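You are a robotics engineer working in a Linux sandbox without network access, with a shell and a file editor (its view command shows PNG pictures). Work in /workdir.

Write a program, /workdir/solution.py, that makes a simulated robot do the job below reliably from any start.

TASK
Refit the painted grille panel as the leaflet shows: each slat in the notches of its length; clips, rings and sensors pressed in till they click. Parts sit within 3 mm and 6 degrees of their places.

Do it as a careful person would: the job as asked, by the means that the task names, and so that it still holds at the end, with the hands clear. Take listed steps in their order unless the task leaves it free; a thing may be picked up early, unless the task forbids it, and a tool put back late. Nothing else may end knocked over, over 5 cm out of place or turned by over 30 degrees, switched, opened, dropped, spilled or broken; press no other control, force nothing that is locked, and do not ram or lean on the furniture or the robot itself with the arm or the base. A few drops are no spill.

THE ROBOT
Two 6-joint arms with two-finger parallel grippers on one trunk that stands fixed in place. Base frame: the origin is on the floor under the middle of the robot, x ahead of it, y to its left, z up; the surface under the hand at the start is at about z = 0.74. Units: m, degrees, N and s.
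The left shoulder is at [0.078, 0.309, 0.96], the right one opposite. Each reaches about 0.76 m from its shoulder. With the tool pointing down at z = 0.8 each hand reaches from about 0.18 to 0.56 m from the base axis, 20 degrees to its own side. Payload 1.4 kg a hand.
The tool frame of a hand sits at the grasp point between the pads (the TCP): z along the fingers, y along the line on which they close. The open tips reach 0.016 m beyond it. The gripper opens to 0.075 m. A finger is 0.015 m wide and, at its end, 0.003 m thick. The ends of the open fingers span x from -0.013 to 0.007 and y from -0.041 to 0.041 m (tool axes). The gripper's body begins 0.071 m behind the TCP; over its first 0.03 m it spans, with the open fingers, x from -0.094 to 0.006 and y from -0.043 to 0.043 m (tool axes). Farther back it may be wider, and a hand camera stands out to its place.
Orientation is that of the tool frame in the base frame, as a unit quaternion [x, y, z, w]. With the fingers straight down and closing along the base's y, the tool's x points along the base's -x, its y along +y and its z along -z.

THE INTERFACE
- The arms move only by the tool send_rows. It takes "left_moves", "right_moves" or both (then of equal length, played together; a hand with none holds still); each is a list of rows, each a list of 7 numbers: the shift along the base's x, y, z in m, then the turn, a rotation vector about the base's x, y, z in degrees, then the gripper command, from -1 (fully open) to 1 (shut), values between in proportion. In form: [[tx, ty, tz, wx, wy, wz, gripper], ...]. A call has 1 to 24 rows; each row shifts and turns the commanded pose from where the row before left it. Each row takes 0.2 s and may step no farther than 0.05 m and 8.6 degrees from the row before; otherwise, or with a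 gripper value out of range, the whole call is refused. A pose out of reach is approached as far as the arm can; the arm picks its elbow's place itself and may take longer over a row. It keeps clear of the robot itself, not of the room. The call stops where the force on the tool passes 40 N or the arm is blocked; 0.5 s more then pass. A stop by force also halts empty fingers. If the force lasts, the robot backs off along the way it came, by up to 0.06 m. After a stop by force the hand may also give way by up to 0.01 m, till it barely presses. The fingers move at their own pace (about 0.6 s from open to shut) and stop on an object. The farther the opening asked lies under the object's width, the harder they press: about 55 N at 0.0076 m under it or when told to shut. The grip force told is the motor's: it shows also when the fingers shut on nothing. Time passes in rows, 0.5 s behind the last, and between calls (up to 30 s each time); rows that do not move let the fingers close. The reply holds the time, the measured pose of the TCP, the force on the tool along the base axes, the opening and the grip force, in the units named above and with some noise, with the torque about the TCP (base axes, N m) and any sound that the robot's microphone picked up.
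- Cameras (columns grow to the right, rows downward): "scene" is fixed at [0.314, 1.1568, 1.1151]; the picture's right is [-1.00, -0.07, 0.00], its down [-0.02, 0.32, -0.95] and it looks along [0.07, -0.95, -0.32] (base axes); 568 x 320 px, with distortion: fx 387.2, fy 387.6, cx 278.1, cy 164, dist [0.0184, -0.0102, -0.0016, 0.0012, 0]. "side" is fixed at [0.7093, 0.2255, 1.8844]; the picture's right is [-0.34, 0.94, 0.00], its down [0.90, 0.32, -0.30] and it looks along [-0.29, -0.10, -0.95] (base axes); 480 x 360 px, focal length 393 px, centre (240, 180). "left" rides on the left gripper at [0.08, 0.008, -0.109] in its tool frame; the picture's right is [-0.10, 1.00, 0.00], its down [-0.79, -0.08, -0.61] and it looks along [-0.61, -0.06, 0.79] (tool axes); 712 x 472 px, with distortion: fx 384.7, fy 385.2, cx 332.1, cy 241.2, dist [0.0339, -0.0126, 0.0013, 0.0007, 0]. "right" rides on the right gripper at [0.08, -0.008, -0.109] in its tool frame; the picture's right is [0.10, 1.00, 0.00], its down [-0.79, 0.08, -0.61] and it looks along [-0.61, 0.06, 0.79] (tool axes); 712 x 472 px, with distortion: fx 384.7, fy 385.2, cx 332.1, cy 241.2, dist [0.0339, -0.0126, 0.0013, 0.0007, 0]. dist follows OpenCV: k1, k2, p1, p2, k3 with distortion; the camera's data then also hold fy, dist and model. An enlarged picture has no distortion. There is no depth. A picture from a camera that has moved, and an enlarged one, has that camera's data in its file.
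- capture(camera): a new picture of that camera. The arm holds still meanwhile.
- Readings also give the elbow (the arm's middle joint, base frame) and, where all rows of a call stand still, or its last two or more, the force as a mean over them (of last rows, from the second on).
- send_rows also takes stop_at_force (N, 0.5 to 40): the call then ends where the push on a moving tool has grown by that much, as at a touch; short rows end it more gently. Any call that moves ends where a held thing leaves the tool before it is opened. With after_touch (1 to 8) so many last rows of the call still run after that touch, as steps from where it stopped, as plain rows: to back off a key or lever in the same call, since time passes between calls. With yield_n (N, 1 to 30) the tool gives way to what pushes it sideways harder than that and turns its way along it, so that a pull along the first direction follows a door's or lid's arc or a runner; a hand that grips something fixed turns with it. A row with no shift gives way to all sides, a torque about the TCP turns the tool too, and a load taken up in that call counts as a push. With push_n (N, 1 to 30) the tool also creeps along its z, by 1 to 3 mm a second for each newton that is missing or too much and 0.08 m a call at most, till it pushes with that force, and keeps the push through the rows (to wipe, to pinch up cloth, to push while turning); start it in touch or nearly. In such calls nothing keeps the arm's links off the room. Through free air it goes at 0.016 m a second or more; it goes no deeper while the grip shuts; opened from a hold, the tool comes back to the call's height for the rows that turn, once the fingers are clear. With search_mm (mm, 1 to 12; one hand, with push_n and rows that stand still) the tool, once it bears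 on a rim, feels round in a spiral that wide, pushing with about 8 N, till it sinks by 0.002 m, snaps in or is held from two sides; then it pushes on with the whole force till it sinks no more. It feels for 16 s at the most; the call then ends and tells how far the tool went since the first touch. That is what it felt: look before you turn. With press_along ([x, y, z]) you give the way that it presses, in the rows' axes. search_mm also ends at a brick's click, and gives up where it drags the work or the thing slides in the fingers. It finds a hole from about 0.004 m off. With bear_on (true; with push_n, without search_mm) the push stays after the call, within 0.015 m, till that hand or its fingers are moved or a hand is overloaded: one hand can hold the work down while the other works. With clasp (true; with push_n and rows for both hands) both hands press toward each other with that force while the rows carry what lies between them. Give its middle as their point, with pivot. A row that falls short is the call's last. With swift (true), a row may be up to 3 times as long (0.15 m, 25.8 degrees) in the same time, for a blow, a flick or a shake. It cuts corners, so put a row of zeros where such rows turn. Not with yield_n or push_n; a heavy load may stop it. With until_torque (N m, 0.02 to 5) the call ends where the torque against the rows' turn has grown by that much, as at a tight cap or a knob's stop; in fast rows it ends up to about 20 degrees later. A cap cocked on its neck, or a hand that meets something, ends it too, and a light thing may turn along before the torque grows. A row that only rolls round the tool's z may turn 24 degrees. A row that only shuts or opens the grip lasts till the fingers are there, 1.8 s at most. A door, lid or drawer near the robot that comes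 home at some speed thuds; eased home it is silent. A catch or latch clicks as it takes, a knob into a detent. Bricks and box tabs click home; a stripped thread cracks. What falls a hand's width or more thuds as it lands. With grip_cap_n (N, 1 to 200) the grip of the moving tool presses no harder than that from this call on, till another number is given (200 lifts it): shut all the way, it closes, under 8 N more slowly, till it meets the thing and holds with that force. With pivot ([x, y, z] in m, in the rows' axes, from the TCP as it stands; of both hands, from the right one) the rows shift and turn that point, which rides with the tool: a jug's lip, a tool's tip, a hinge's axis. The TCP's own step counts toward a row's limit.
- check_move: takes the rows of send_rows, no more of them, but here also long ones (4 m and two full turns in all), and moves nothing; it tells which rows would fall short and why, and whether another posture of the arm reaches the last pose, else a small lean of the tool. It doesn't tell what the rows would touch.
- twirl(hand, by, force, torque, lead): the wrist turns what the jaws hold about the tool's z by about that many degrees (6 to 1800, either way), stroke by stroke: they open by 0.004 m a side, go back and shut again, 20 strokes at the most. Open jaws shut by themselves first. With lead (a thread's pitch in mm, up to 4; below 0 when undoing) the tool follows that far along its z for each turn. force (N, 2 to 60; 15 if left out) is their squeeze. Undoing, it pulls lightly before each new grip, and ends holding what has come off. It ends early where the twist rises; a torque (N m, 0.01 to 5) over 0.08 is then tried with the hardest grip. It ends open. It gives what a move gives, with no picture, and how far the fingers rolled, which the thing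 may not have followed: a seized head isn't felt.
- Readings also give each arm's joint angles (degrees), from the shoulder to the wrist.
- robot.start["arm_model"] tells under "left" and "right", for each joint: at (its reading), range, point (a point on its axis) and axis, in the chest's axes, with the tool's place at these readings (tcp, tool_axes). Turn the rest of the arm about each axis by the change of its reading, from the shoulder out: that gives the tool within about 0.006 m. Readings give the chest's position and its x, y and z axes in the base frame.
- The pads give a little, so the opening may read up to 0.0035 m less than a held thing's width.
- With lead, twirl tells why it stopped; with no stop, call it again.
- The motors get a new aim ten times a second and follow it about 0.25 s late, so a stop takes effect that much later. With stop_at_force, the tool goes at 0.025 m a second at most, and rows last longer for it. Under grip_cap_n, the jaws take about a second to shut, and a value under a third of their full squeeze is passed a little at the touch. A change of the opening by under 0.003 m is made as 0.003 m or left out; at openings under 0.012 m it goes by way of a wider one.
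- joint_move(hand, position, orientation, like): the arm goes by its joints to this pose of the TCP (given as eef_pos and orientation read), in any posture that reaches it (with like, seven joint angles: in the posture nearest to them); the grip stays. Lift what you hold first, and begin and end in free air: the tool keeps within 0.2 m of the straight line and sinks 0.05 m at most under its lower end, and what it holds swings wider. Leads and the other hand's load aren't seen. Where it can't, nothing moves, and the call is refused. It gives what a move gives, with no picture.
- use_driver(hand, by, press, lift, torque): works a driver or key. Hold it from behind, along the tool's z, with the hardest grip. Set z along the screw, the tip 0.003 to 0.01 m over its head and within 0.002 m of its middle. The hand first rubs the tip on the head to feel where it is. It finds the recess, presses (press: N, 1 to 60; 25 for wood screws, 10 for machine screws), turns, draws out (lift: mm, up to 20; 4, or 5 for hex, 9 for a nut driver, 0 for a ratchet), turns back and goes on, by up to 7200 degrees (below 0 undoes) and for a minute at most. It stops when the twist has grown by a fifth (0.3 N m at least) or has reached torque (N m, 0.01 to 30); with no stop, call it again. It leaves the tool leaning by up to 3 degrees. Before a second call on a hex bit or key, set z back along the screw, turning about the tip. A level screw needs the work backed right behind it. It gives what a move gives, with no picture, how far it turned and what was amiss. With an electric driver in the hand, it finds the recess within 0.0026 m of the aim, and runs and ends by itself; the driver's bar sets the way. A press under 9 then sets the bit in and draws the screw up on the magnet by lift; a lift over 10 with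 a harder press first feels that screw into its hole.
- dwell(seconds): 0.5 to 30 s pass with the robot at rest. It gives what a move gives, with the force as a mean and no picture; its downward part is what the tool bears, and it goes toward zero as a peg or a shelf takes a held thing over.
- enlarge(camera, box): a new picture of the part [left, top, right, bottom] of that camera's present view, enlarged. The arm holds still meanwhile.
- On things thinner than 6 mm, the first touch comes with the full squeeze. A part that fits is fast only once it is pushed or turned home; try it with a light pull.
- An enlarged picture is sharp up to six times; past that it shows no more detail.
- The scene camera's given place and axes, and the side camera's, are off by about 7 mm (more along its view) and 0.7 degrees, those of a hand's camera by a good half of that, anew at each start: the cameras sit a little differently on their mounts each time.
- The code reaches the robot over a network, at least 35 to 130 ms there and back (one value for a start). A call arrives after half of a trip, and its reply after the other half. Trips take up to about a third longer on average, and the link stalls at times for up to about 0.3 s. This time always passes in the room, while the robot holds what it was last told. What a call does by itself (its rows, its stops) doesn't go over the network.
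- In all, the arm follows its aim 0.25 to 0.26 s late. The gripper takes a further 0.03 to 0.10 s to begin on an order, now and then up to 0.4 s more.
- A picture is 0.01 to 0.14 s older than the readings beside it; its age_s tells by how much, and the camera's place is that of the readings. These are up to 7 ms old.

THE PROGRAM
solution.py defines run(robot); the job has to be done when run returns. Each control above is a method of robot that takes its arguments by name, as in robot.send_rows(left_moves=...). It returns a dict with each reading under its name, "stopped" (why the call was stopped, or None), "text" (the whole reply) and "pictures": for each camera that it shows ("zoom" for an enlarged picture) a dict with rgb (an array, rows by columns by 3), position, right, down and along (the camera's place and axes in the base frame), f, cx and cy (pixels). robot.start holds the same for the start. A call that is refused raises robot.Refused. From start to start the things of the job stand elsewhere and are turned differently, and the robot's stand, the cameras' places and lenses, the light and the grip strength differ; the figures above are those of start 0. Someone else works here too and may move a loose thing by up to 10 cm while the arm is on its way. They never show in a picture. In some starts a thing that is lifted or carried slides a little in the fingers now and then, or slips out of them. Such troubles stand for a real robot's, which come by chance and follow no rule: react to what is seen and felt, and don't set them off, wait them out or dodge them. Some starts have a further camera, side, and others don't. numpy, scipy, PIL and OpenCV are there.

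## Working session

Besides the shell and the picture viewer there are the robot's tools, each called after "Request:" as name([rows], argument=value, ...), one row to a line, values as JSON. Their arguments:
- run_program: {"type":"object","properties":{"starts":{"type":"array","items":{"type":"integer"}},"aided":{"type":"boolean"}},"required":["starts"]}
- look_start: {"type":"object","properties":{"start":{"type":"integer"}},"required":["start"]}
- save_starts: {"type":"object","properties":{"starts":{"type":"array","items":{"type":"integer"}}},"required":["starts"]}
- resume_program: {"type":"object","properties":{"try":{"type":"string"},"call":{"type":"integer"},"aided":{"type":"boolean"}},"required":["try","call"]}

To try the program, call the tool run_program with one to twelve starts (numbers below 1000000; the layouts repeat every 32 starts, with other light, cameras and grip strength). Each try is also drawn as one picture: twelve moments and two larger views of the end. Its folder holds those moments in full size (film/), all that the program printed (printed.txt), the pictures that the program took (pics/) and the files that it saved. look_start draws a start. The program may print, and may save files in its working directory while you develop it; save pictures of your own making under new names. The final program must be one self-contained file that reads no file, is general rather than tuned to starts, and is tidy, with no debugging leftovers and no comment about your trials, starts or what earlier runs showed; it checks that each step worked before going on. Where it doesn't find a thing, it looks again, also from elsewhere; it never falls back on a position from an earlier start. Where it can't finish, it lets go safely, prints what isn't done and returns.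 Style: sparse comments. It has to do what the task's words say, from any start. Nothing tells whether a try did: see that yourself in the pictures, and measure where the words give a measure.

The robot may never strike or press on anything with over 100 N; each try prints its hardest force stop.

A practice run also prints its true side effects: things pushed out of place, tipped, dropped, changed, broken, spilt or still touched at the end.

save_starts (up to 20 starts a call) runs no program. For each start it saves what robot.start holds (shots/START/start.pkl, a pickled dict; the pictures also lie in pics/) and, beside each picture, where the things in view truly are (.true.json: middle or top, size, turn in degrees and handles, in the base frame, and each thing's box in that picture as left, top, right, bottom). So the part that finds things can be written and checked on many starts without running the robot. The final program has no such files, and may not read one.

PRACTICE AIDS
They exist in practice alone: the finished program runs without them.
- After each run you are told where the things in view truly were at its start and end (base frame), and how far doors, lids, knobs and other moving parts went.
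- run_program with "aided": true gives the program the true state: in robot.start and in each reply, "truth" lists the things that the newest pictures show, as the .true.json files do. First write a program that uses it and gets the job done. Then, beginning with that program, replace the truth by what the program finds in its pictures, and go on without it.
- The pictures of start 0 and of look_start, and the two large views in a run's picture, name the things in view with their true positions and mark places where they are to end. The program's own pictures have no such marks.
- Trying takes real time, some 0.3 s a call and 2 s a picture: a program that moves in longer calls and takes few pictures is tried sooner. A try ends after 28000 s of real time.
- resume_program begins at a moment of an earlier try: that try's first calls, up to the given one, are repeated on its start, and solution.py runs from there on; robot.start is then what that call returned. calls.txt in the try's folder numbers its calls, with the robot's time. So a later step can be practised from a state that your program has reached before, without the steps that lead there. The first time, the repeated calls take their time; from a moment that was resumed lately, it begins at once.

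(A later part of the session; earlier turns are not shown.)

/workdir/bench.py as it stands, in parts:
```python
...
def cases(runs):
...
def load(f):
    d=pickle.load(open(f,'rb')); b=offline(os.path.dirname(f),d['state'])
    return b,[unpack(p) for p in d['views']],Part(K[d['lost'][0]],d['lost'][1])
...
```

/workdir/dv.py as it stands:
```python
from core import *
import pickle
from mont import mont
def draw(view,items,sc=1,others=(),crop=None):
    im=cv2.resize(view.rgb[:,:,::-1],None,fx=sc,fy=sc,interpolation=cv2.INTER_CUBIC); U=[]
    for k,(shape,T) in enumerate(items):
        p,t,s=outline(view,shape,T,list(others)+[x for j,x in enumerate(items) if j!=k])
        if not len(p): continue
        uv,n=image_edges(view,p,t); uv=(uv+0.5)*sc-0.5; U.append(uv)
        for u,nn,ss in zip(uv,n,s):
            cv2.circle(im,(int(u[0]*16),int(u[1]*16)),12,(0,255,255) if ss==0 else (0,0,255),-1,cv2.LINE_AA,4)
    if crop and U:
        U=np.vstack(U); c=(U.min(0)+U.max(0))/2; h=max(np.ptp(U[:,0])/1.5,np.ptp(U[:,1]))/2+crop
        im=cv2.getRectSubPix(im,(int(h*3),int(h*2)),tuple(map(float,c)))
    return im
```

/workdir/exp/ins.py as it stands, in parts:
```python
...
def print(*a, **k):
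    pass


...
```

```bash
cd /workdir && grep -l -E "slipped out" runs/*/log.txt; for f in $(grep -l -E "slipped out" runs/*/log.txt); do echo == $f; grep -n -B7 -A8 "slipped out" $f | grep -v -E "locate|paint" | cut -c1-220; done
```

```text
runs/013_start0/log.txt
runs/013_start1/log.txt
== runs/013_start0/log.txt
62-[59 119s] at part [-0.8  0.1  0.1  0.1 -0.2  0.1]
63-[60 120s] gripped 9.2
65-[62 121s] hold [(0.88, 56, array([-1.2,  0.3, -0. ,  0.3,  0.1, -0.5])), (0.89, 83, array([-1.5, -0.4,  5.9,  0.8,  7.7,  0.3]))] width 9.2
66-[62 121s]     truth-est [-3.6  0.5  0.4] z 0.776 tilt 0 est 0.8 yaw -1.0
67-[62 121s] put 0.0 (0, 0, -90)
68-[62 121s] present miss [227.6 110.2  13.3  -2.6  -0.8  -7.7]
69:[63 124s] GONE a long slat slipped out of the fingers [-81. -83.  32.]
70-[63 124s]     truth-est [-53.4 -16.4 -50.5] z 0.751 tilt 0 est 1.5 yaw -2.4
71-[65 130s] travel left [-81. -50. 163.] miss [-0.1  1.1  0.4] [-0.2  0.   0.6] None
73-[67 134s] travel left [-116.  -73.  162.] miss [ 0.4  0.5 -1.3] [ 0.2 -0.6 -0.6] None
75-[68 134s] stock [('longest s', 0.8, -150, 136), ('long slat', 0.79, -131, -99), ('short sla', 0.76, -234, 139), ('shortest ', 0.66, -156, -165), ('side trim', 0.9, -115, -314), ('side trim', 0.89, -178, 447), ('push c
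76-[69 138s] travel left [-140.  141.  117.] miss [-0.2  0.3 -0. ] [ 0.1 -0.2 -0.1] None
== runs/013_start1/log.txt
125-[107 191s] at part [ 0.3  0.1  0.7 -0.2  0.1 -0.3]
126-[108 192s] gripped 9.5
128-[110 193s] hold [(0.67, 50, array([ 0.3,  0. ,  0.3,  0.1, -0.2, -0.1])), (0.85, 50, array([-0.1, -0.1,  3.1, -0.3,  0.4, -0.1]))] width 9.5
129-[110 193s]     truth-est [ 1.9 -8.6  0.6] z 0.775 tilt 0 est 0.8 yaw -1.0
130-[110 193s] put 1.3 (18, 0, -90)
131-[110 193s] present miss [177.5 -99.9  14.   -2.8  -0.2   9.4]
132:[111 196s] GONE a longest slat slipped out of the fingers [40. -2. 23.]
133-[111 196s]     truth-est [ -0.6 -12.6 -20.2] z 0.771 tilt 0 est 2.1 yaw -1.4
134-[112 198s] travel left [ 33. 153.  89.] miss [-1.   0.4  1.7] [-0.3 -0.4  0.1] None
136-[114 201s] travel left [-115.   -3.   89.] miss [0.4 0.4 0.1] [-0.5  0.1  0.4] None
138-[115 201s] stock [('short sla', 0.93, 38, -27), ('shortest ', 0.78, -172, -168), ('side trim', 0.92, -67, -311), ('side trim', 0.73, -77, 323), ('push clip', 0.95, -132, -219), ('push clip', 0.92, 27, -463), ('push c
139-[116 206s] travel left [-26. -27. 101.] miss [-1.6  2.6 -2.1] [ 0.1  0.5 -0.8] None
```

```bash
cd /workdir && cat src/c_vision.py; cat bench.py bb.sh sh.py
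```

```text
# ---------------------------------------------------------------- pictures and model fitting

LINEAR = ((np.arange(256) / 255) ** 2.2).astype(np.float32)


def camera_pose(picture):
    return frame([picture["right"], picture["down"], picture["along"]], picture["position"])


@functools.lru_cache(4)
def linear_light(view):
    return cv2.GaussianBlur(LINEAR[view.rgb], (0, 0), 0.7)


@functools.lru_cache(3)
def edge_maps(view, spread):
    """How well each pixel lies on an edge: 16 maps by the way it brightens, then 8 by direction alone."""
    tone = cv2.GaussianBlur(view.rgb.astype(np.float32), (0, 0), 0.9)
    gx, gy = cv2.Sobel(tone, -1, 1, 0, scale=1 / 8), cv2.Sobel(tone, -1, 0, 1, scale=1 / 8)
    red = gx[..., 0] ** 2 + gy[..., 0] ** 2 > gx[..., 2] ** 2 + gy[..., 2] ** 2
    gx, gy = np.where(red, gx[..., 0], gx[..., 2]), np.where(red, gy[..., 0], gy[..., 2])
    size, angle = cv2.cartToPolar(gx, gy)
    size = np.maximum(size - 0.9 * cv2.blur(size, (7, 7)), 0) ** 2
    strength = (255 * size / (size + 1.5)).astype(np.uint8)
    way = (angle * (64 / np.pi) + 0.5).astype(np.uint8) & 127
    table = np.zeros(256, np.uint8)
    kernel = cv2.getStructuringElement(cv2.MORPH_ELLIPSE, (2 * spread + 1,) * 2)
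    maps = []
    for k in range(16):
        table[:128] = 255 * np.clip((32 - np.abs(wrap(np.arange(128) * 360 / 128 - 22.5 * k, 360))) / 16, 0, 1)
        agree = cv2.multiply(cv2.LUT(way, table), strength, scale=1 / 255)
        maps.append(cv2.blur(cv2.dilate(agree, kernel), (3, 3)))
    return np.array(maps + [np.maximum(maps[k], maps[k + 8]) for k in range(8)])


def map_index(normals, signs):
    way = np.round(np.arctan2(normals[..., 1], normals[..., 0]) * 8 / np.pi).astype(int)
    return np.where(signs == 0, 16 + way % 8, (way + 8 * (signs < 0)) % 16)


class View:
    """A picture, where it was taken from (T), and the shapes that ride with the camera."""

    def __init__(self, picture, T, riders=(), grey=150.0):
        self.rgb = np.ascontiguousarray(picture["rgb"], np.uint8)
        self.T = T
        self.riders = list(riders)
        self.f = np.array([picture["f"], picture.get("fy", picture["f"])], float)
        self.centre = np.array([picture["cx"], picture["cy"]], float) - 0.5
        self.dist = np.array(picture.get("dist", np.zeros(5)), float)
        self.size = np.array(self.rgb.shape[1::-1])
        self.open = None
        self.grey = grey
        self.located, self.source = False, None

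    @property
    def eye(self):
        return self.T[:3, 3]

    def project(self, points):
        local = (points - self.eye) @ self.T[:3, :3]
        depth = np.maximum(local[..., 2], 1e-3)
        x, y = local[..., 0] / depth, local[..., 1] / depth
        k1, k2, p1, p2, k3 = self.dist[:5]
        r = np.minimum(x * x + y * y, 2.0)
        gain = 1 + r * (k1 + r * (k2 + r * k3))
        return np.stack([x * gain + 2 * p1 * x * y + p2 * np.minimum(r + 2 * x * x, 6),
                         y * gain + p1 * np.minimum(r + 2 * y * y, 6) + 2 * p2 * x * y], -1) * self.f + self.centre

    def inside(self, uv, margin=4):
        return ((uv >= margin) & (uv <= self.size - 1 - margin)).all(-1)

    def hand(self):
        return [(shape, self.T @ T) for shape, T in self.riders]

    def sample(self, image, uv, *layer):
        uv = np.clip(uv + 0.5, 0, self.size - 1).astype(np.int32)
        return image[(*layer, uv[..., 1], uv[..., 0])]

    def sees(self, uv):
        """Whether these pixels are in the picture and not hidden by the hand."""
        if self.open is None:
            self.open = np.ones(self.rgb.shape[:2], np.uint8)
            for shape, T in self.hand():
                for corners in shape.corners:
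                    cv2.fillConvexPoly(self.open, cv2.convexHull(self.project(apply(T, corners)).astype(np.int32)), 0)
            self.open = cv2.erode(self.open, np.ones((9, 9), np.uint8))
        return self.inside(uv) & (self.sample(self.open, uv) > 0)

    def table_grey(self):
        """How bright the bare table is in this view, or None if little of it shows."""
        uv = self.project(np.c_[grid(span(0.22, 0.015), span(0.5, 0.015)), np.full(31 * 67, TABLE)])
        rgb = self.sample(self.rgb, uv[self.sees(uv)]).astype(float).reshape(-1, 3)
        level = rgb.max(1)[(np.ptp(rgb, axis=1) < 0.25 * rgb.max(1)) & (rgb.max(1) > 70)]
        return float(np.median(level)) if len(level) > 100 else None

    def darkness(self, rgb, light=1.0):
        return np.clip((0.66 - rgb.max(-1) / (light * self.grey)) / 0.22, 0, 1)

    def whiteness(self, rgb, light=1.0):
        return np.clip((rgb.mean(-1) / (light * self.grey) - 0.95) / 0.2, 0, 1)

    def edges_across(self, uv, normals, signs, reach):
        """Offsets and strengths of the three clearest edges along each normal."""
        steps = np.arange(-reach - 1, reach + 1.01, 0.5)
        line = uv[:, None] + steps[None, :, None] * normals[:, None]
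        profile = 0
        for aside in (-1.2, 0, 1.2):
            at = (line + aside * normals[:, None, ::-1] * (1, -1)).astype(np.float32)
            profile = profile + cv2.remap(linear_light(self), at[..., 0], at[..., 1], cv2.INTER_CUBIC, borderMode=cv2.BORDER_REPLICATE) / 3
        slope = profile[:, 2:] - profile[:, :-2]
        size = np.where(slope.sum(2) * signs[:, None] < 0, 0, np.sqrt((slope ** 2).sum(2)))
        a, b, c = size[:, :-2], size[:, 1:-1], size[:, 2:]
        offset = steps[2:-2] + 0.25 * (a - c) / np.minimum(a - 2 * b + c, -1e-9)
        strength = np.sqrt(((116 * slope[:, 1:-1] / (np.maximum(profile[:, 2:-2], 0) + 0.004) ** 0.55) ** 2).mean(2))
        strength = np.where((b > a) & (b >= c) & (strength > 1.5), strength, 0)
        best = np.argsort(-strength, 1)[:, :3]
        return np.clip(np.take_along_axis(offset, best, 1), -99, 99), np.take_along_axis(strength, best, 1)


def outline(view, shape, T, others=(), margin=1.2 * MM):
    """The edge points of a shape that the view should show: points, tangents, and which side is the brighter.
    The panel is the world's frame, so the other things move with it."""
    points, tangents = apply(T, shape.edges[:, :3]), shape.edges[:, 3:6] @ T[:3, :3].T
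    out, bulge = shape.edges[:, 6:9] @ T[:3, :3].T, shape.edges[:, 9]
    to_eye = view.eye - points
    square = to_eye - tangents * (to_eye * tangents).sum(1)[:, None]
    across = unit(np.cross(tangents, square))
    facing = (across * out).sum(1)
    k = np.minimum(np.abs(bulge) / np.maximum(np.linalg.norm(square, axis=1), 1e-6), 1)
    points = points + across * (bulge * np.where(facing < 0, -1, 1) * np.sqrt(1 - k * k))[:, None] + unit(square) * (np.abs(bulge) * k)[:, None]
    keep = view.inside(view.project(points)) & (np.linalg.norm(square, axis=1) > 0.2 * np.linalg.norm(to_eye, axis=1)) & (k < 0.9)
    keep &= (bulge == 0) | ~out.any(1) | (np.abs(facing) > 0.98)
    points, tangents, across = points[keep], tangents[keep], across[keep]
    if not len(points):
        return points, tangents, np.zeros(0)
    if shape is PANEL:
        others = [(other, T @ place) for other, place in others]
    scene = Scene([(shape, T)] + list(others) + view.hand())
    distance = np.linalg.norm(points - view.eye, axis=1)
    depth = scene.cast(view.eye, unit(points - view.eye), np.where(scene.owners == 0, -0.3 * MM, margin))[0]
    seen = depth > distance - 3 * margin
    aside = across * np.maximum(0.8 * MM, 1.3 * distance / view.f[0])[:, None]
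    dark = (scene.cast(view.eye, unit(np.vstack([points + aside, points - aside]) - view.eye))[1] == DARK).reshape(2, -1)
    seen &= ~dark.all(0)
    return points[seen], tangents[seen], (dark[1].astype(float) - dark[0])[seen]


def image_edges(view, points, tangents):
    uv = view.project(points)
    along = unit(view.project(points + 1e-4 * tangents) - uv)
    return uv, along[:, ::-1] * (-1, 1)


def sensitivity(view, points, normals, pivot):
    """Pixels along each normal for a step of the shape about pivot."""
    local = (points - view.eye) @ view.T[:3, :3]
    g = np.c_[normals, -(normals * local[:, :2]).sum(1) / local[:, 2]] * view.f[0] / local[:, 2:] @ view.T[:3, :3].T
    return np.c_[g, np.cross(points - pivot, g)]


def moved(T, step, pivot):
    return nudge(shift(*pivot), step) @ shift(*-pivot) @ T


class Fit:
    """A fitted pose, the share of its edges that were found, and its covariance about the pivot."""

    def __init__(self, T, score=0.0, count=0, cov=None):
        self.T, self.score, self.count = T, score, count
        self.cov = np.eye(6) if cov is None else cov


def grid(*axes):
    return np.stack(np.meshgrid(*axes, indexing="ij"), -1).reshape(-1, len(axes))


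def span(reach, step):
    return np.arange(-round(reach / step), round(reach / step) + 1) * step


def edge_scores(view, shape, T, poses, others=(), spread=2):
    """For many poses near T, how well the shape's edges lie on those of the picture."""
    points, tangents, signs = outline(view, shape, T, others)
    if len(points) < 8:
        return np.zeros(len(poses))
    some = np.unique(np.linspace(0, len(points) - 1, 80).astype(int))
    index = map_index(image_edges(view, points[some], tangents[some])[1], signs[some])
    points, maps = apply(inv(T), points[some]), edge_maps(view, spread)
    return np.concatenate([view.sample(maps, view.project(apply(batch, points)), index).mean(1) for batch in batches(poses)]) / 255


def batches(items, size=2000):
    return [items[k:k + size] for k in range(0, len(items), size)]


def nudged(T, steps, pivot):
    """T for each of many steps about pivot."""
    moves = shift(*(steps[:, :3] + pivot).T)
    moves[:, :3, :3] = Rotation.from_rotvec(steps[:, 3:]).as_matrix()
    return moves @ shift(*-pivot) @ T


def refine(views, shape, T, sigma, pivot=None, others=(), rounds=((5, 2.0), (3, 1.0), (3, 0.6)), anchor=None):
    """Pulls the shape's edges onto the pictures'. sigma (6 values or a covariance) holds it near anchor."""
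    anchor = T if anchor is None else anchor
    pivot = apply(anchor, shape.middle) if pivot is None else pivot
    held = np.linalg.inv(np.diag(np.square(sigma)) if np.ndim(sigma) == 1 else sigma)
    local = apply(inv(anchor), pivot)
    for reach, width in rounds:
        centre = apply(T, local)
        rows = []
        for view in views:
            points, tangents, signs = outline(view, shape, T, others)
            if len(points):
                zoom = np.sqrt(max(view.f[0] / 400, 1))
                uv, normals = image_edges(view, points, tangents)
                offsets, strengths = view.edges_across(uv, normals, signs, int(np.ceil(reach * zoom)))
                rows.append((sensitivity(view, points, normals, centre) / zoom, offsets / zoom, strengths))
        if sum(len(row[0]) for row in rows) < 8:
            return Fit(T)
        J, offsets, strengths = (np.vstack(column) for column in zip(*rows))
        merit = strengths ** 2 / (strengths ** 2 + 9) * (strengths / (strengths.max(1, keepdims=True) + 1e-6)) ** 0.3
        away = gap(anchor @ shift(*local), T @ shift(*local))
        step, each = np.zeros(6), np.arange(len(J))
        for _ in range(7):
            match = merit / (1 + ((offsets - (J @ step)[:, None]) / (1.5 * width)) ** 2) ** 2
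            pick = match.argmax(1)
            weight = match[each, pick] / width ** 2
            known = J.T @ (J * weight[:, None]) + held
            step = np.linalg.solve(known, J.T @ (weight * offsets[each, pick]) - held @ away)
        T = moved(T, step, centre)
    close = np.abs(offsets - (J @ step)[:, None]) < 1.0
    return Fit(T, float((close * merit).max(1).mean()), len(J), np.linalg.inv(known))


SCATTER = np.random.default_rng(0).normal(size=(4000, 6))


def pin_down(views, shape, T, cov, pivot, others=(), enough=0.85, anchor=None, guesses=None):
    """Like refine, but from further guesses as long as the fit is poor."""
    anchor = T if anchor is None else anchor
    rounds = ((8, 4), (5, 2), (3, 1), (3, 0.6))
    best = refine(views, shape, T, cov, pivot, others, rounds, anchor)
    if best.score < enough and best.count:
        poses = nudged(T, SCATTER @ np.linalg.cholesky(cov if guesses is None else guesses).T, pivot)
        for k in np.argsort(-sum(edge_scores(view, shape, T, poses, others, 3) for view in views))[:5]:
            fit = refine(views, shape, poses[k], cov, pivot, others, rounds, anchor)
            best = fit if fit.score > best.score and fit.count > 0.6 * best.count else best
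            if best.score >= enough:
                break
    return best


def scatter(T, sigma):
    """The covariance, in the world's axes, of errors whose sizes are given along and about the axes of T."""
    spread = np.kron(np.eye(2), T[:3, :3]) * sigma
    return spread @ spread.T


def likeness(view, shape, T, others=()):
    """How well the picture is dark, white or neither where the shape says so, and the share of it that is in sight."""
    low, high = shape.hull.min(0) - 4 * MM, shape.hull.max(0) + 4 * MM
    points = apply(T, low + (high - low) * np.random.default_rng(0).random((500, 3)))
    uv, rays = view.project(points), unit(points - view.eye)
    scene = Scene([(shape, T)] + list(others) + view.hand())
    blur = max(0.6 * MM, 1.2 * norm(T[:3, 3] - view.eye) / view.f[0])
    _, tone, owner = scene.cast(view.eye, rays, np.where(scene.owners == 0, -blur, blur))
    _, outer_tone, outer_owner = scene.cast(view.eye, rays, blur)
    whole = Scene([(shape, T)]).cast(view.eye, rays, -blur)[2] == 0
    shown = view.inside(uv, 1)
    rgb = view.sample(view.rgb, uv).astype(float)
    sure, beside = shown & (owner == 0) & (tone == outer_tone), shown & (outer_owner < 0)
    light = np.clip(np.percentile(rgb[beside].max(1), 40) / view.grey, 0.4, 1) if beside.sum() > 5 else 0.8
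    dark = view.darkness(rgb, light)
    grey = np.ptp(rgb, axis=1) < 0.3 * rgb.max(1) + 12
    result = 1.0
    for where, match, enough in ((sure & (tone == DARK), view.darkness(rgb) * grey, 0.8), (sure & (tone == WHITE), view.whiteness(rgb, light), 0.6),
                                 (sure & (tone == CHROME), (1 - dark) * grey, 0.6), (beside, 1 - dark, 0.7)):
        if where.sum() > 5:
            result *= min(match[where].mean() / enough, 1)
    return result, (shown & (owner == 0)).sum() / max(whole.sum(), 1)
# offline benchmark of the search after drops
from t6 import *
import glob,re,os,time,core
np.set_printoptions(suppress=True,linewidth=220,precision=1)
K={k.name:k for k in KINDS}
def things(t): return t['things'] if isinstance(t,dict) else t
def cases(runs):
    seen=[]
    for run in runs:
        for f in sorted(glob.glob(f'runs/{run}/search*.pkl'),key=lambda f:int(re.findall(r'\d+',f)[-1])):
            d=pickle.load(open(f,'rb')); kind=K[d['lost'][0]]; T=things(d['truth'] or [])
            if not T: continue
            from t5 import align
            P=nudge(np.eye(4),d['state']['cal']['values'][:6]*(1,1,1,0,0,1)); P[2,3]=0.77
            tr=[(x['name'],apply(inv(P),x['centre'])) for x in T]; tr+=tr[:1]*16
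            P=P@inv(align([Part(K[p[0]],p[1],p[2]) for p in d['state']['parts']],tr))
            own=[(apply(inv(P),x['centre']),x['tilt'],x['yaw']) for x in T if x['name']==kind.name]
            taken=[apply(p[1],K[p[0]].shape.middle) for p in d['state']['parts'] if p[0]==kind.name and (p[3] is not None or not p[4] and p[2]>0.7)]
            own=[o for o in own if all(norm((o[0]-t)[:2])>0.02 for t in taken)]
            if not own: continue
            o=min(own,key=lambda o:norm((o[0]-d['lost'][1][:3,3])[:2]))
            if norm((o[0]-d['lost'][1][:3,3])[:2])>0.18: continue
            n=sum(r==run and norm(c-o[0])<0.004 for r,c in seen); seen.append((run,o[0]))
            if n<2: yield f,o
def load(f):
    d=pickle.load(open(f,'rb')); b=offline(os.path.dirname(f),d['state'])
    return b,[unpack(p) for p in d['views']],Part(K[d['lost'][0]],d['lost'][1])
if __name__=='__main__':
    if sys.argv[1].isdigit() and '_' not in sys.argv[1]: C=pickle.load(open('tmp/cases.pkl','rb')); only=list(map(int,sys.argv[1:]))
    else: C=list(cases(sys.argv[1:])); pickle.dump(C,open('tmp/cases.pkl','wb')); only=range(len(C))
    for k,(f,o) in [(k,C[k]) for k in only][int(os.environ.get('A',0))::int(os.environ.get('S',1))]:
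        b,views,lost=load(f); t=time.time(); around=lost.middle; family=[x for x in FAMILIES if lost.kind in x][0]
        old=[(q.kind.width,q.middle) for q in b.loose(KINDS) if q.score>0.66 and not q.astray]
        kind=next(k for k in [lost.kind]+family if b.open_seats(k))
        new=b.shown(views,family,kind,around); found=[p for p in distinct(new+[q for q in b.loose(KINDS) if not q.astray and q.score>0.55]) if p in new]
        found=[p for p in found if all(w!=p.kind.width or norm((p.middle-q)[:2])>0.012 for w,q in old)]
        extra=[f'{p.kind.name[-6:]}{p.score:.2f}' for p in found if p.kind not in family and p.score>0.55]
        found=[p for p in found if p.kind in family]
        print(k,f[9:-4].replace('start','').replace('search',''),lost.kind.name[-12:],(o[0]/MM).round().astype(int).tolist(),f't{o[1]}',''.join('L' if v.located else '-' for v in views),f'{time.time()-t:.0f}s',
          ' '.join(('*' if norm(p.middle-o[0])<0.010 else '')+f"{'A' if p.astray else 'T'}{p.score:.2f}/d{norm(p.middle-o[0])/MM:.0f}/t{angle_between(p.T[:3,2],UP)/DEG:.0f}" for p in found[:3]),extra or '',flush=True)
#!/bin/bash
A=0 S=2 timeout 560 python3 bench.py "$@" > tmp/b0.txt 2>&1 &
A=1 S=2 timeout 560 python3 bench.py "$@" > tmp/b1.txt 2>&1; wait; sort -n tmp/b0.txt tmp/b1.txt
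# sh.py run out cols sc names... : overlays of kept fits
from dv import *
import sys
K={k.name:k for k in KINDS}
run,out,cols,w=sys.argv[1],sys.argv[2],int(sys.argv[3]),int(sys.argv[4]); ims=[]
for n in sys.argv[5:]:
    n,*opt=n.split(':'); opt=''.join(opt)
    p,name,T=pickle.load(open(f'runs/{run}/{n}.pkl','rb'))[:3]; v=unpack(p)
    items=[(K[name].shape,T)]+([(PANEL,np.eye(4))] if 'p' in opt else [])
    if 'n' in opt: im=v.rgb[:,:,::-1].copy()
    else: im=draw(v,items,3 if 'c' in opt else 2,others=[] if 'p' in opt else [(PANEL,np.eye(4))],crop=60 if 'c' in opt else None)
    if 'g' in opt: im=(255*(im/255.)**0.6).astype(np.uint8)
    im=np.ascontiguousarray(im); cv2.putText(im,n,(4,int(im.shape[1]/30)),0,im.shape[1]/900,(0,255,0),2); ims.append(im)
mont(ims,out,cols,w)
```

```bash
cd /workdir && python3 sh.py 016_start3207 tmp/a.png 2 700 spot654 spot654:n spot93 spot93:ng ident651 spot244:g
```

```text
(no output)
```

View /workdir/tmp/a.png

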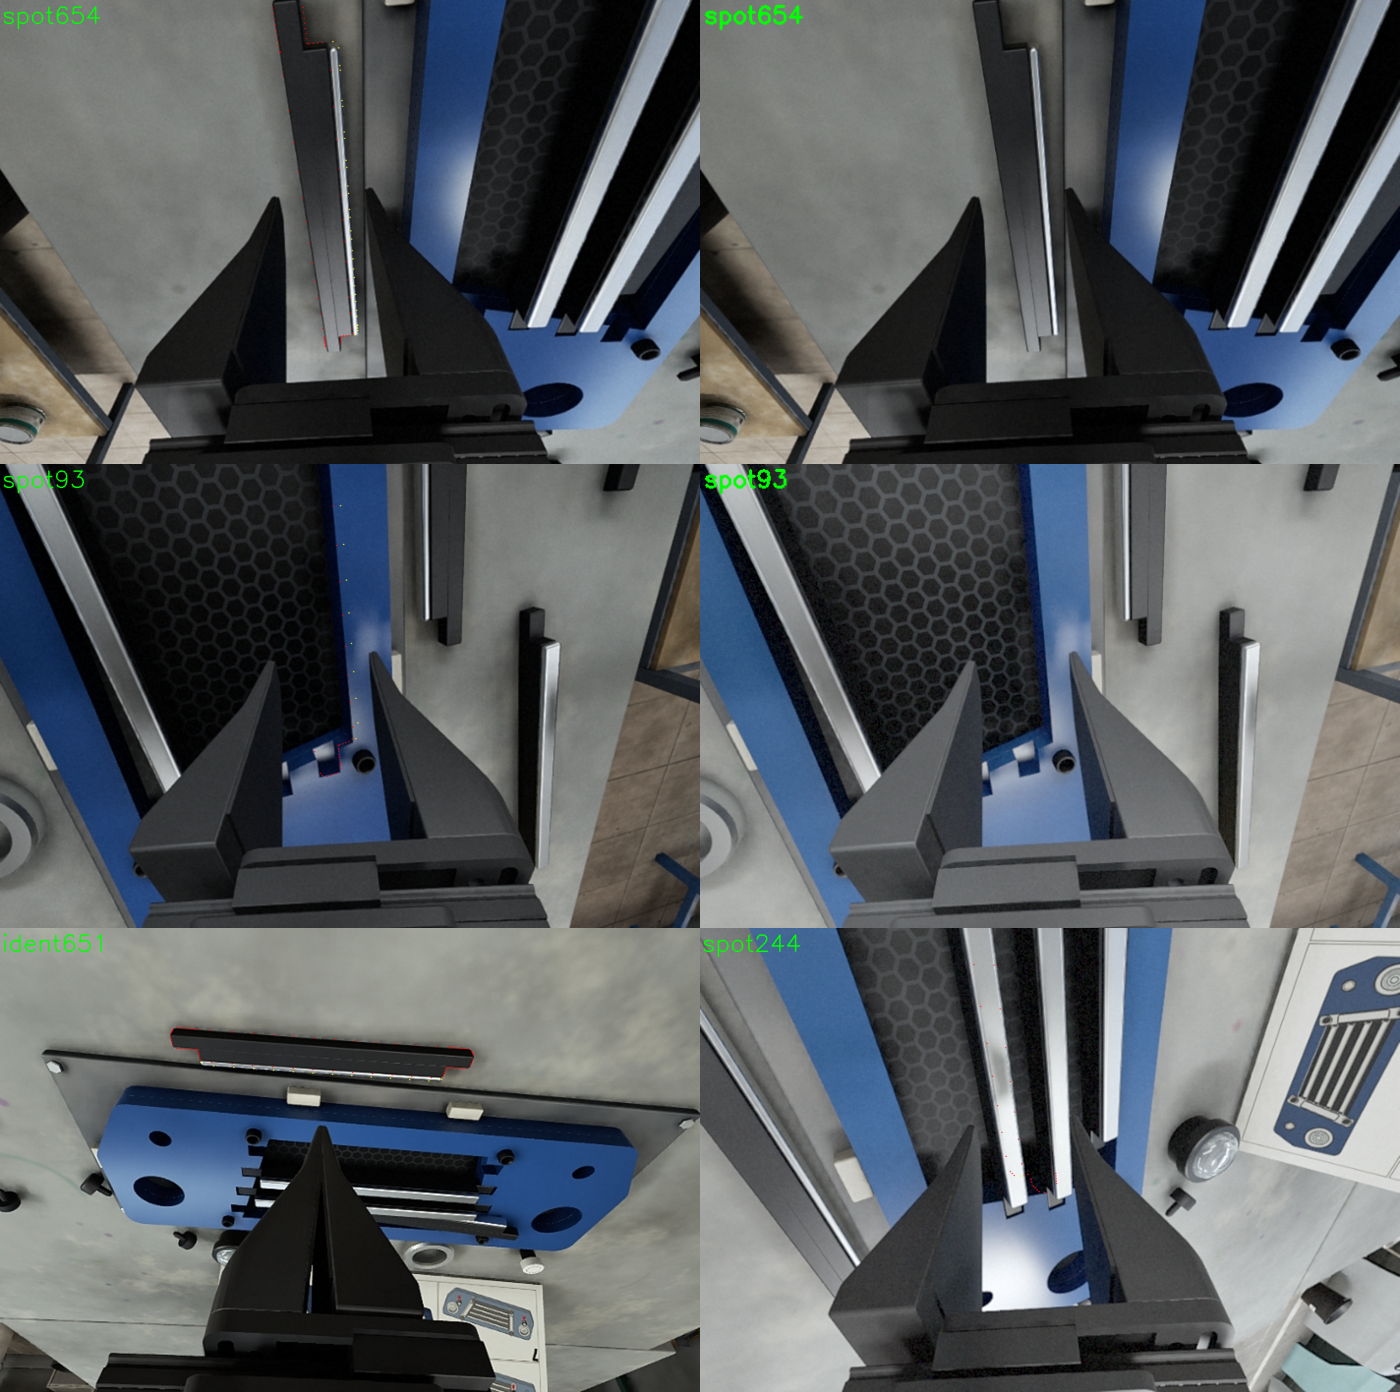

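```bash
cd /workdir && sed -n 1,250p src/b_shapes.py
```

```text
# ---------------------------------------------------------------- shapes (given in mm)

PLAIN, DARK, WHITE, CHROME = range(4)
FACES = 20


def facets(corners):
    planes = ConvexHull(corners).equations
    planes = planes[np.unique(planes.round(5) + 0.0, axis=0, return_index=True)[1]]
    return planes[np.arange(FACES) % len(planes)]


class Shape:
    """Convex solids with a tone each, and points along the edges that a camera may see."""

    def __init__(self):
        self.edges, self.corners, self.tones = [], [], []

    def solid(self, corners, tone=PLAIN):
        self.corners.append(np.array(corners, float) * MM)
        self.tones.append(tone)

    def prism(self, outline, low, high, tone=PLAIN):
        self.solid([(x, y, z) for x, y in outline for z in (low, high)], tone)

    def line(self, a, b, step, out=(0, 0, 0), bulge=0.0, margin=1.0):
        """With a bulge, this is the axis of a rounded edge, of which only the outline shows."""
        a, b = np.array(a, float), np.array(b, float)
        length = norm(b - a)
        count = max(int(round((length - 2 * margin) / step)), 1)
        for s in margin + (np.arange(count) + 0.5) * (length - 2 * margin) / count:
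            self.edges.append(np.r_[(a + (b - a) * s / length) * MM, unit(b - a), out, bulge * MM])

    def circle(self, r, z, count, at=(0, 0), span=(0, 2 * np.pi)):
        for a in span[0] + (np.arange(count) + 0.5) * (span[1] - span[0]) / count:
            c, s = np.cos(a), np.sin(a)
            self.edges.append(np.r_[np.array([at[0] + r * c, at[1] + r * s, z]) * MM, -s, c, 0, 0, 0, 0, 0])

    def drum(self, r0, z0, r1, z1, tone, at=(0, 0)):
        a = np.arange(16) * np.pi / 8
        self.solid([(at[0] + r * np.cos(b), at[1] + r * np.sin(b), z) for r, z in ((r0, z0), (r1, z1)) for b in a], tone)

    def flanks(self, r, z0, z1, step, at=(0, 0)):
        for side in (1, -1):
            self.line((*at, z0), (*at, z1), step, bulge=side * r, margin=0.5)

    def bar(self, x, y, z, tone, step, rounding=0.0, skip=()):
        self.solid(list(itertools.product(x, y, z)), tone)
        inner = np.array([x, y, z], float) + [rounding, -rounding]
        for axis in range(3):
            u, v = [k for k in range(3) if k != axis]
            for i, j in itertools.product((0, 1), (0, 1)):
                out = np.zeros(3)
                out[[u, v]] = 2 * i - 1, 2 * j - 1
                if any(out @ face > 0 for face in skip):
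                    continue
                a = np.zeros(3)
                a[[u, v]] = inner[u, i], inner[v, j]
                b = a.copy()
                a[axis], b[axis] = inner[axis]
                self.line(a, b, step if norm(b - a) > 30 else 1.8, out, rounding, margin=0.5)

    def done(self):
        self.edges = np.array(self.edges).reshape(-1, 10)
        self.tones = np.array(self.tones)
        self.planes = np.array([facets(c) for c in self.corners])
        self.middles = np.array([c.mean(0) for c in self.corners])
        self.radii = np.array([np.linalg.norm(c - c.mean(0), axis=1).max() for c in self.corners])
        self.hull = np.vstack(self.corners)
        self.hull = self.hull[ConvexHull(self.hull).vertices]
        self.middle = (self.hull.min(0) + self.hull.max(0)) / 2
        self.radius = np.linalg.norm(self.hull - self.middle, axis=1).max()
        self.points = np.vstack([self.hull, self.edges[self.edges[:, 9] < 2.5 * MM, :3][::3]])
        return self


# The world's frame is the panel's: origin in the middle of its top face, x away from the robot, y to the left.
TABLE = -30 * MM
TALLEST = TABLE + 34 * MM
NOTCH_X = (-39, -13, 13, 39)
NOTCH_DEPTH = 10
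BOSSES = [(x, side * (110 + x / 4)) for side in (1, -1) for x in (-57, 57)]
BOSS_HEIGHT = 6
FOG_HOLES = [(22, 181), (22, -181)]
SENSOR_HOLES = [(-44, 166), (-44, -166)]


def panel_shape():
    s = Shape()
    for side in (1, -1):
        def at(x, y, z=0):
            return x, side * (y + x / 4), z

        for z, step in ((0, 6), (-22, 18)):
            s.line((75, 0, z), (75, side * 203, z), step)
            s.line((-75, 0, z), (-75, side * 181, z), step)
            s.line((58, side * 220, z), (-14, side * 220, z), step * 0.6)
            s.line((-28, side * 215.64, z), (-65, side * 195.45, z), step * 0.6)
        for x in (53, -53):
            s.line((x, 0, 0), at(x, 98), 6)
        walls = [-53] + [x + d for x in NOTCH_X for d in (-5.8, 5.8)] + [53]
        for a, b in zip(walls[::2], walls[1::2]):
            s.line(at(a, 98), at(b, 98), 3.5, margin=1.5)
            s.prism([at(x, y)[:2] for x in (a, b) for y in (98, 113)], -22, 0)
        for x in NOTCH_X:
            end = side * (110.8 + x / 4)
            s.line((x - 5.8, end, 0), (x + 5.8, end, 0), 3, margin=1.5)
            for wall in (x - 5.8, x + 5.8):
                s.line(at(wall, 98), (wall, end, 0), 3, margin=1.5)
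        s.prism([at(x, y)[:2] for x in (-53, 53) for y in (98, 113)], -22, -NOTCH_DEPTH - 0.5, DARK)
        s.prism([at(-75, 112)[:2], at(75, 112)[:2], (75, side * 220), (-20, side * 220), (-75, side * 190)], -22, 0)
        s.prism([(side * x, y * (113 + side * x / 4)) for x in (53, 75) for y in (1, -1)], -22, 0)
    s.prism([(x, y * (98 + x / 4)) for x in (53, -53) for y in (1, -1)], -22, -19.5, DARK)
    s.prism([(x, y) for x in (91, -91) for y in (236, -236)], -30, -22)
    for x, y in ((80, 60), (80, -60), (-80, 60), (-80, -60), (0, 225), (0, -225)):
        dx, dy = (5, 12) if x else (12, 5)
        s.prism([(x + i * dx, y + j * dy) for i in (1, -1) for j in (1, -1)], -22, -12)
    for xy in BOSSES:
        s.drum(5.8, 0, 5.8, BOSS_HEIGHT, DARK, xy)
        s.circle(5.8, 0, 10, xy)
        s.circle(5.6, BOSS_HEIGHT - 0.2, 10, xy)
    for xy in FOG_HOLES:
        s.circle(21.3, 0, 32, xy)
    for xy in SENSOR_HOLES:
        s.circle(8, 0, 16, xy)
    return s.done()


def slat_shape(half):
    s = Shape()
    cap = half - 16
    s.bar((-cap, cap), (-5, 5), (0, 18), DARK, 14, 0.8, skip=[UP])
    s.bar((-cap, cap), (-4.8, 4.8), (18, 22), CHROME, 14, 1.3, skip=[-UP])
    for side in (1, -1):
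        s.bar(sorted((side * (cap - 2), side * half)), (-5, 5), (0, 10), DARK, 14, 0.8, skip=[(-side, 0, 0)])
        s.line((-cap, 5 * side, 18.4), (cap, 5 * side, 18.4), 14)
        s.line((side * cap, -5, 18.4), (side * cap, 5, 18.4), 1.6)
    return s.done()


def trim_shape():
    s = Shape()
    s.prism([(x * a, y * b) for x in (1, -1) for y in (1, -1) for a, b in ((71, 7.4), (67.4, 11))], 0, 6, CHROME)
    for side in (1, -1):
        for z in (0, 6):
            s.line((-65, side * 11, z), (65, side * 11, z), 6)
            s.line((side * 71, -5, z), (side * 71, 5, z), 3)
            s.circle(6.6, z, 16, (side * 58.75, 0))
    for k, (x, y) in enumerate(((1, 1), (-1, 1), (-1, -1), (1, -1))):
        s.circle(6, 6, 2, (x * 65, y * 5), (k * np.pi / 2, (k + 1) * np.pi / 2))
    s.bar((-40, 40), (-8.75, 8.75), (6, 16), CHROME, 8, 2.0, skip=[-UP])
    return s.done()


def turned_shape(profile, tones, rims, flanks):
    """A body of revolution from (radius, height) pairs."""
    s = Shape()
    for (low, high), tone in zip(profile, tones):
        s.drum(*low, *high, tone)
    for r, z in rims:
        s.circle(r, z, int(np.clip(3 * r, 8, 36)))
    for r, low, high in flanks:
        s.flanks(r, low, high, 1.4 if r < 12 else 2.5)
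    return s.done()


def clip_shape():
    return turned_shape([((1.8, 0), (3, 3)), ((3, 3), (3, 14)), ((9.5, 14), (9.5, 23.6)), ((9.5, 23.6), (7.7, 25))], [DARK] * 4,
                        [(1.8, 0), (3, 3), (9.5, 14), (9.5, 23.6), (7.7, 25)], [(3, 3, 14), (9.5, 14, 23.6)])


def fog_shape():
    return turned_shape([((19, 0), (20.4, 1.6)), ((20.4, 1.6), (20.4, 16)), ((24, 16), (24, 24.6)), ((24, 24.6), (22.4, 26.1)),
                         ((18.5, 26.1), (13, 31)), ((13, 31), (4, 34))], [DARK] * 4 + [CHROME] * 2,
                        [(19, 0), (20.4, 1.6), (24, 16), (24, 24.6), (22.4, 26.1), (18.5, 26.1)], [(20.4, 1.6, 16), (24, 16, 24.6)])


def sensor_shape():
    return turned_shape([((7, 0), (7.5, 1)), ((7.5, 1), (7.5, 16)), ((11, 16), (11, 25)), ((11, 25), (9.7, 26))], [DARK] * 2 + [WHITE] * 2,
                        [(7, 0), (7.5, 1), (11, 16), (11, 25)], [(7.5, 1, 16), (11, 16, 25)])


def ring_shape():
    s = Shape()
    for k in range(12):
        for section in (((25.7, 0), (29, 0), (29, 10), (25.7, 10)), ((20.5, 10), (29, 10), (29, 11), (27.3, 14), (20.5, 14))):
            s.solid([(r * np.cos(a), r * np.sin(a), z) for r, z in section for a in (k * np.pi / 6, (k + 1) * np.pi / 6)], CHROME)
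    for r, z in ((29, 0), (29, 10.6), (27.3, 14), (19.8, 14), (19.8, 10), (24.8, 0)):
        s.circle(r, z, 36)
    s.flanks(29, 0, 10.6, 2.5)
    return s.done()


def box_shape(x, y, z):
    s = Shape()
    s.solid(list(itertools.product(x, y, z)))
    return s.done()


def leaflet_shape():
    s = Shape()
    lean = np.array([np.sin(35 * DEG), 0, np.cos(35 * DEG)])
    corners = [up * lean + (0, y, 2) for up, y in ((0, -212), (0, 212), (298, 212), (298, -212))]
    s.solid(corners + [(x, y, 0) for x in (0, 171) for y in (-215, 215)])
    for k in range(4):
        s.line(corners[k - 1], corners[k], 14)
    return s.done()


def stand_shape():
    """The beam that carries the arms, and their upper links, in the base frame."""
    s = Shape()
    s.prism([(x, y) for x in (-120, 163) for y in (-435, 435)], 800, 863, DARK)
    for y in (-300, 300):
        s.drum(80, 863, 80, 1100, DARK, (60, y))
    return s.done()


# A finger in its tool frame, from the tip up: z, x of its back edge, thickness. Its front edge is at x = 6.3.
FINGER = ((16, -7.3, 2.9), (-11.9, -30, 7.7), (-34.7, -52, 17.2), (-48, -76, 28), (-52, -94, 30), (-71, -94, 30))


def hand_shape(width):
    s = Shape()
    for side in (1, -1):
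        def at(x, y, z):
            return x, side * (y + width / MM / 2), z

        for pair in zip(FINGER, FINGER[1:]):
            s.solid([at(x, y, min(z, 15.3)) for z, back, thick in pair for x in (6.3, back) for y in (0, thick)], DARK)
        s.line(at(6.3, 2.86, 15.3), at(6.3, 7.65, -11.9), 2.5, margin=3)
        s.line(at(6.3, 7.65, -11.9), at(6.3, 14.3, -27.9), 2.5, margin=2)
        for y in (1.0, 1.45, 1.9):
            s.line(at(6.3, y - 0.2, 15.3), at(6.3, y + 0.2, 15.3), 1, margin=0)
        s.line(at(4.5, 0, 15.3), at(-7.3, 0, 15.3), 2.2, margin=1.5)
        s.line(at(-7.3, 0, 15.3), at(-35.6, 0.92, -19.7), 3, margin=4)
    s.prism([(x, y) for x in (-94, 9) for y in (-47, 47)], -88, -59, DARK)
    return s.done()


def hand_points(width, eye):
    """Points all over the hand, its wrist and its camera; the last column is 1 for those that keep a wider berth."""
    levels, backs, thicks = np.array(FINGER)[::-1].T
    points = []
    for z in (16, 12, 8, 3, -3, -11, -22, -34, -43, -52):
        back, thick = np.interp(z, levels, backs), np.interp(z, levels, thicks)
        for x in np.linspace(back, 6.3, int((6.3 - back) / (6 if z > 0 else 14)) + 2):
            points += [(x, side * (y + width / MM / 2), z, z < -20) for side in (1, -1) for y in (0, thick)]
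```

```bash
cd /workdir && python3 - <<'EOF'
import pickle,numpy as np
np.set_printoptions(suppress=True,precision=0)
C=pickle.load(open('tmp/cases.pkl','rb'))
for k,(f,o) in enumerate(C):
    d=pickle.load(open(f,'rb'))
    print(k,f[5:],d['lost'][0],o[0]*1000,o[1])
EOF
ls runs/016_start3207/search*
```

```text
0 014_start3207/search69.pkl longest slat [34. 29.  4.] 5
1 014_start3207/search89.pkl shortest slat [-110.  -49.  -25.] 90
2 014_start3207/search135.pkl short slat [-19.  33.  -2.] 91
3 014_start3207/search158.pkl short slat [-19.  33.  -2.] 91
4 014_start3207/search199.pkl longest slat [36. 29.  4.] 5
5 014_start3207/search294.pkl side trim [-86. 288. -22.] 0
6 014_start3207/search311.pkl side trim [-44. 249. -16.] 168
7 014_start3207/search327.pkl side trim [-44. 249. -16.] 168
8 014_start3207/search346.pkl side trim [  -2. -122.   12.] 3
9 014_start3207/search387.pkl side trim [-17. 111.  23.] 10
10 014_start3207/search439.pkl side trim [-11. 112.  23.] 9
11 014_start3207/search495.pkl side trim [ -7. 106.  23.] 9
12 014_start3207/search528.pkl side trim [-13. 111.  20.] 6
13 014_start3207/search581.pkl side trim [-16. 111.  19.] 6
14 014_start3207/search652.pkl push clip [-195. -193.  -20.] 90
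15 014_start3207/search670.pkl push clip [ -7. -54.  -8.] 90
16 014_start3207/search683.pkl push clip [ -7. -54.  -8.] 90
17 014_start3207/search720.pkl push clip [-30. -79.  -7.] 101
18 014_start3207/search730.pkl push clip [ -4. -48.  -9.] 90
19 014_start3207/search828.pkl push clip [-29. -79.  -7.] 101
20 014_start3207/search869.pkl fog light [ 51. 290. -13.] 0
21 014_start3207/search886.pkl fog light [ 12. 372. -13.] 0
22 014_start3207/search983.pkl fog light [ 13. 372. -13.] 0
23 014_start3207/search1002.pkl fog light [ 26. 177.  12.] 46
24 014_start3207/search1076.pkl fog light ring [ 51. 166.  16.] 19
25 014_start3207/search1110.pkl parking sensor [164. 271. -20.] 77
26 014_start3207/search1128.pkl parking sensor [149. 185. -17.] 180
27 014_start3207/search1153.pkl parking sensor [ 80. 355. -20.] 77
28 014_start3208/search72.pkl long slat [-170. -135.  -10.] 5
29 014_start3208/search89.pkl long slat [-31. -74.   3.] 90
30 014_start3208/search124.pkl short slat [-13.  -1.  11.] 12
31 014_start3208/search171.pkl shortest slat [-71. -68.  11.] 0
32 014_start3208/search198.pkl long slat [-33. -73.   3.] 90
33 014_start3209/search162.pkl short slat [-55.  33.   9.] 91
34 014_start3209/search170.pkl short slat [-55.  33.   9.] 91
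35 014_start3209/search195.pkl longest slat [13. -5.  6.] 3
36 014_start3209/search223.pkl side trim [-10. 139.  19.] 9
37 014_start3209/search257.pkl side trim [  1. 112.  20.] 10
38 014_start3209/search302.pkl side trim [  2. 109.  18.] 11
39 014_start3209/search321.pkl side trim [130. -41. -22.] 0
40 014_start3209/search389.pkl side trim [-181. -438.  -22.] 0
41 014_start3209/search495.pkl side trim [133.  42. -22.] 180
42 014_start5/search135.pkl short slat [-14.  -2.   6.] 10
43 014_start5/search188.pkl short slat [-15.  -5.   6.] 6
44 014_start5/search247.pkl longest slat [-153.  132.  -19.] 0
45 014_start5/search290.pkl longest slat [-154.  130.  -19.] 0
46 014_start5/search478.pkl longest slat [-147.  134.  -19.] 0
47 014_start5/search912.pkl side trim [-105. -251.  -22.] 0
48 014_start5/search946.pkl side trim [   2. -112.   14.] 0
49 014_start5/search996.pkl side trim [  -1. -112.   12.] 3
50 014_start5/search1449.pkl parking sensor [145. 298. -17.] 0
51 014_start5/search1550.pkl parking sensor [145. 299. -17.] 0
52 015_start10/search393.pkl shortest slat [-149. -183.  -19.] 0
53 015_start10/search877.pkl push clip [119. -93. -21.] 90
54 015_start10/search884.pkl push clip [119. -93. -21.] 90
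runs/016_start3207/search101.pkl
runs/016_start3207/search167.pkl
runs/016_start3207/search174.pkl
runs/016_start3207/search182.pkl
runs/016_start3207/search191.pkl
runs/016_start3207/search208.pkl
runs/016_start3207/search257.pkl
runs/016_start3207/search277.pkl
runs/016_start3207/search292.pkl
runs/016_start3207/search312.pkl
runs/016_start3207/search318.pkl
runs/016_start3207/search360.pkl
runs/016_start3207/search401.pkl
runs/016_start3207/search408.pkl
runs/016_start3207/search416.pkl
runs/016_start3207/search438.pkl
runs/016_start3207/search484.pkl
runs/016_start3207/search496.pkl
runs/016_start3207/search507.pkl
runs/016_start3207/search513.pkl
runs/016_start3207/search524.pkl
runs/016_start3207/search566.pkl
runs/016_start3207/search572.pkl
runs/016_start3207/search580.pkl
runs/016_start3207/search589.pkl
runs/016_start3207/search634.pkl
runs/016_start3207/search641.pkl
runs/016_start3207/search649.pkl
runs/016_start3207/search661.pkl
runs/016_start3207/search703.pkl
runs/016_start3207/search712.pkl
runs/016_start3207/search720.pkl
runs/016_start3207/search730.pkl
runs/016_start3207/search772.pkl
runs/016_start3207/search780.pkl
runs/016_start3207/search788.pkl
runs/016_start3207/search91.pkl
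```

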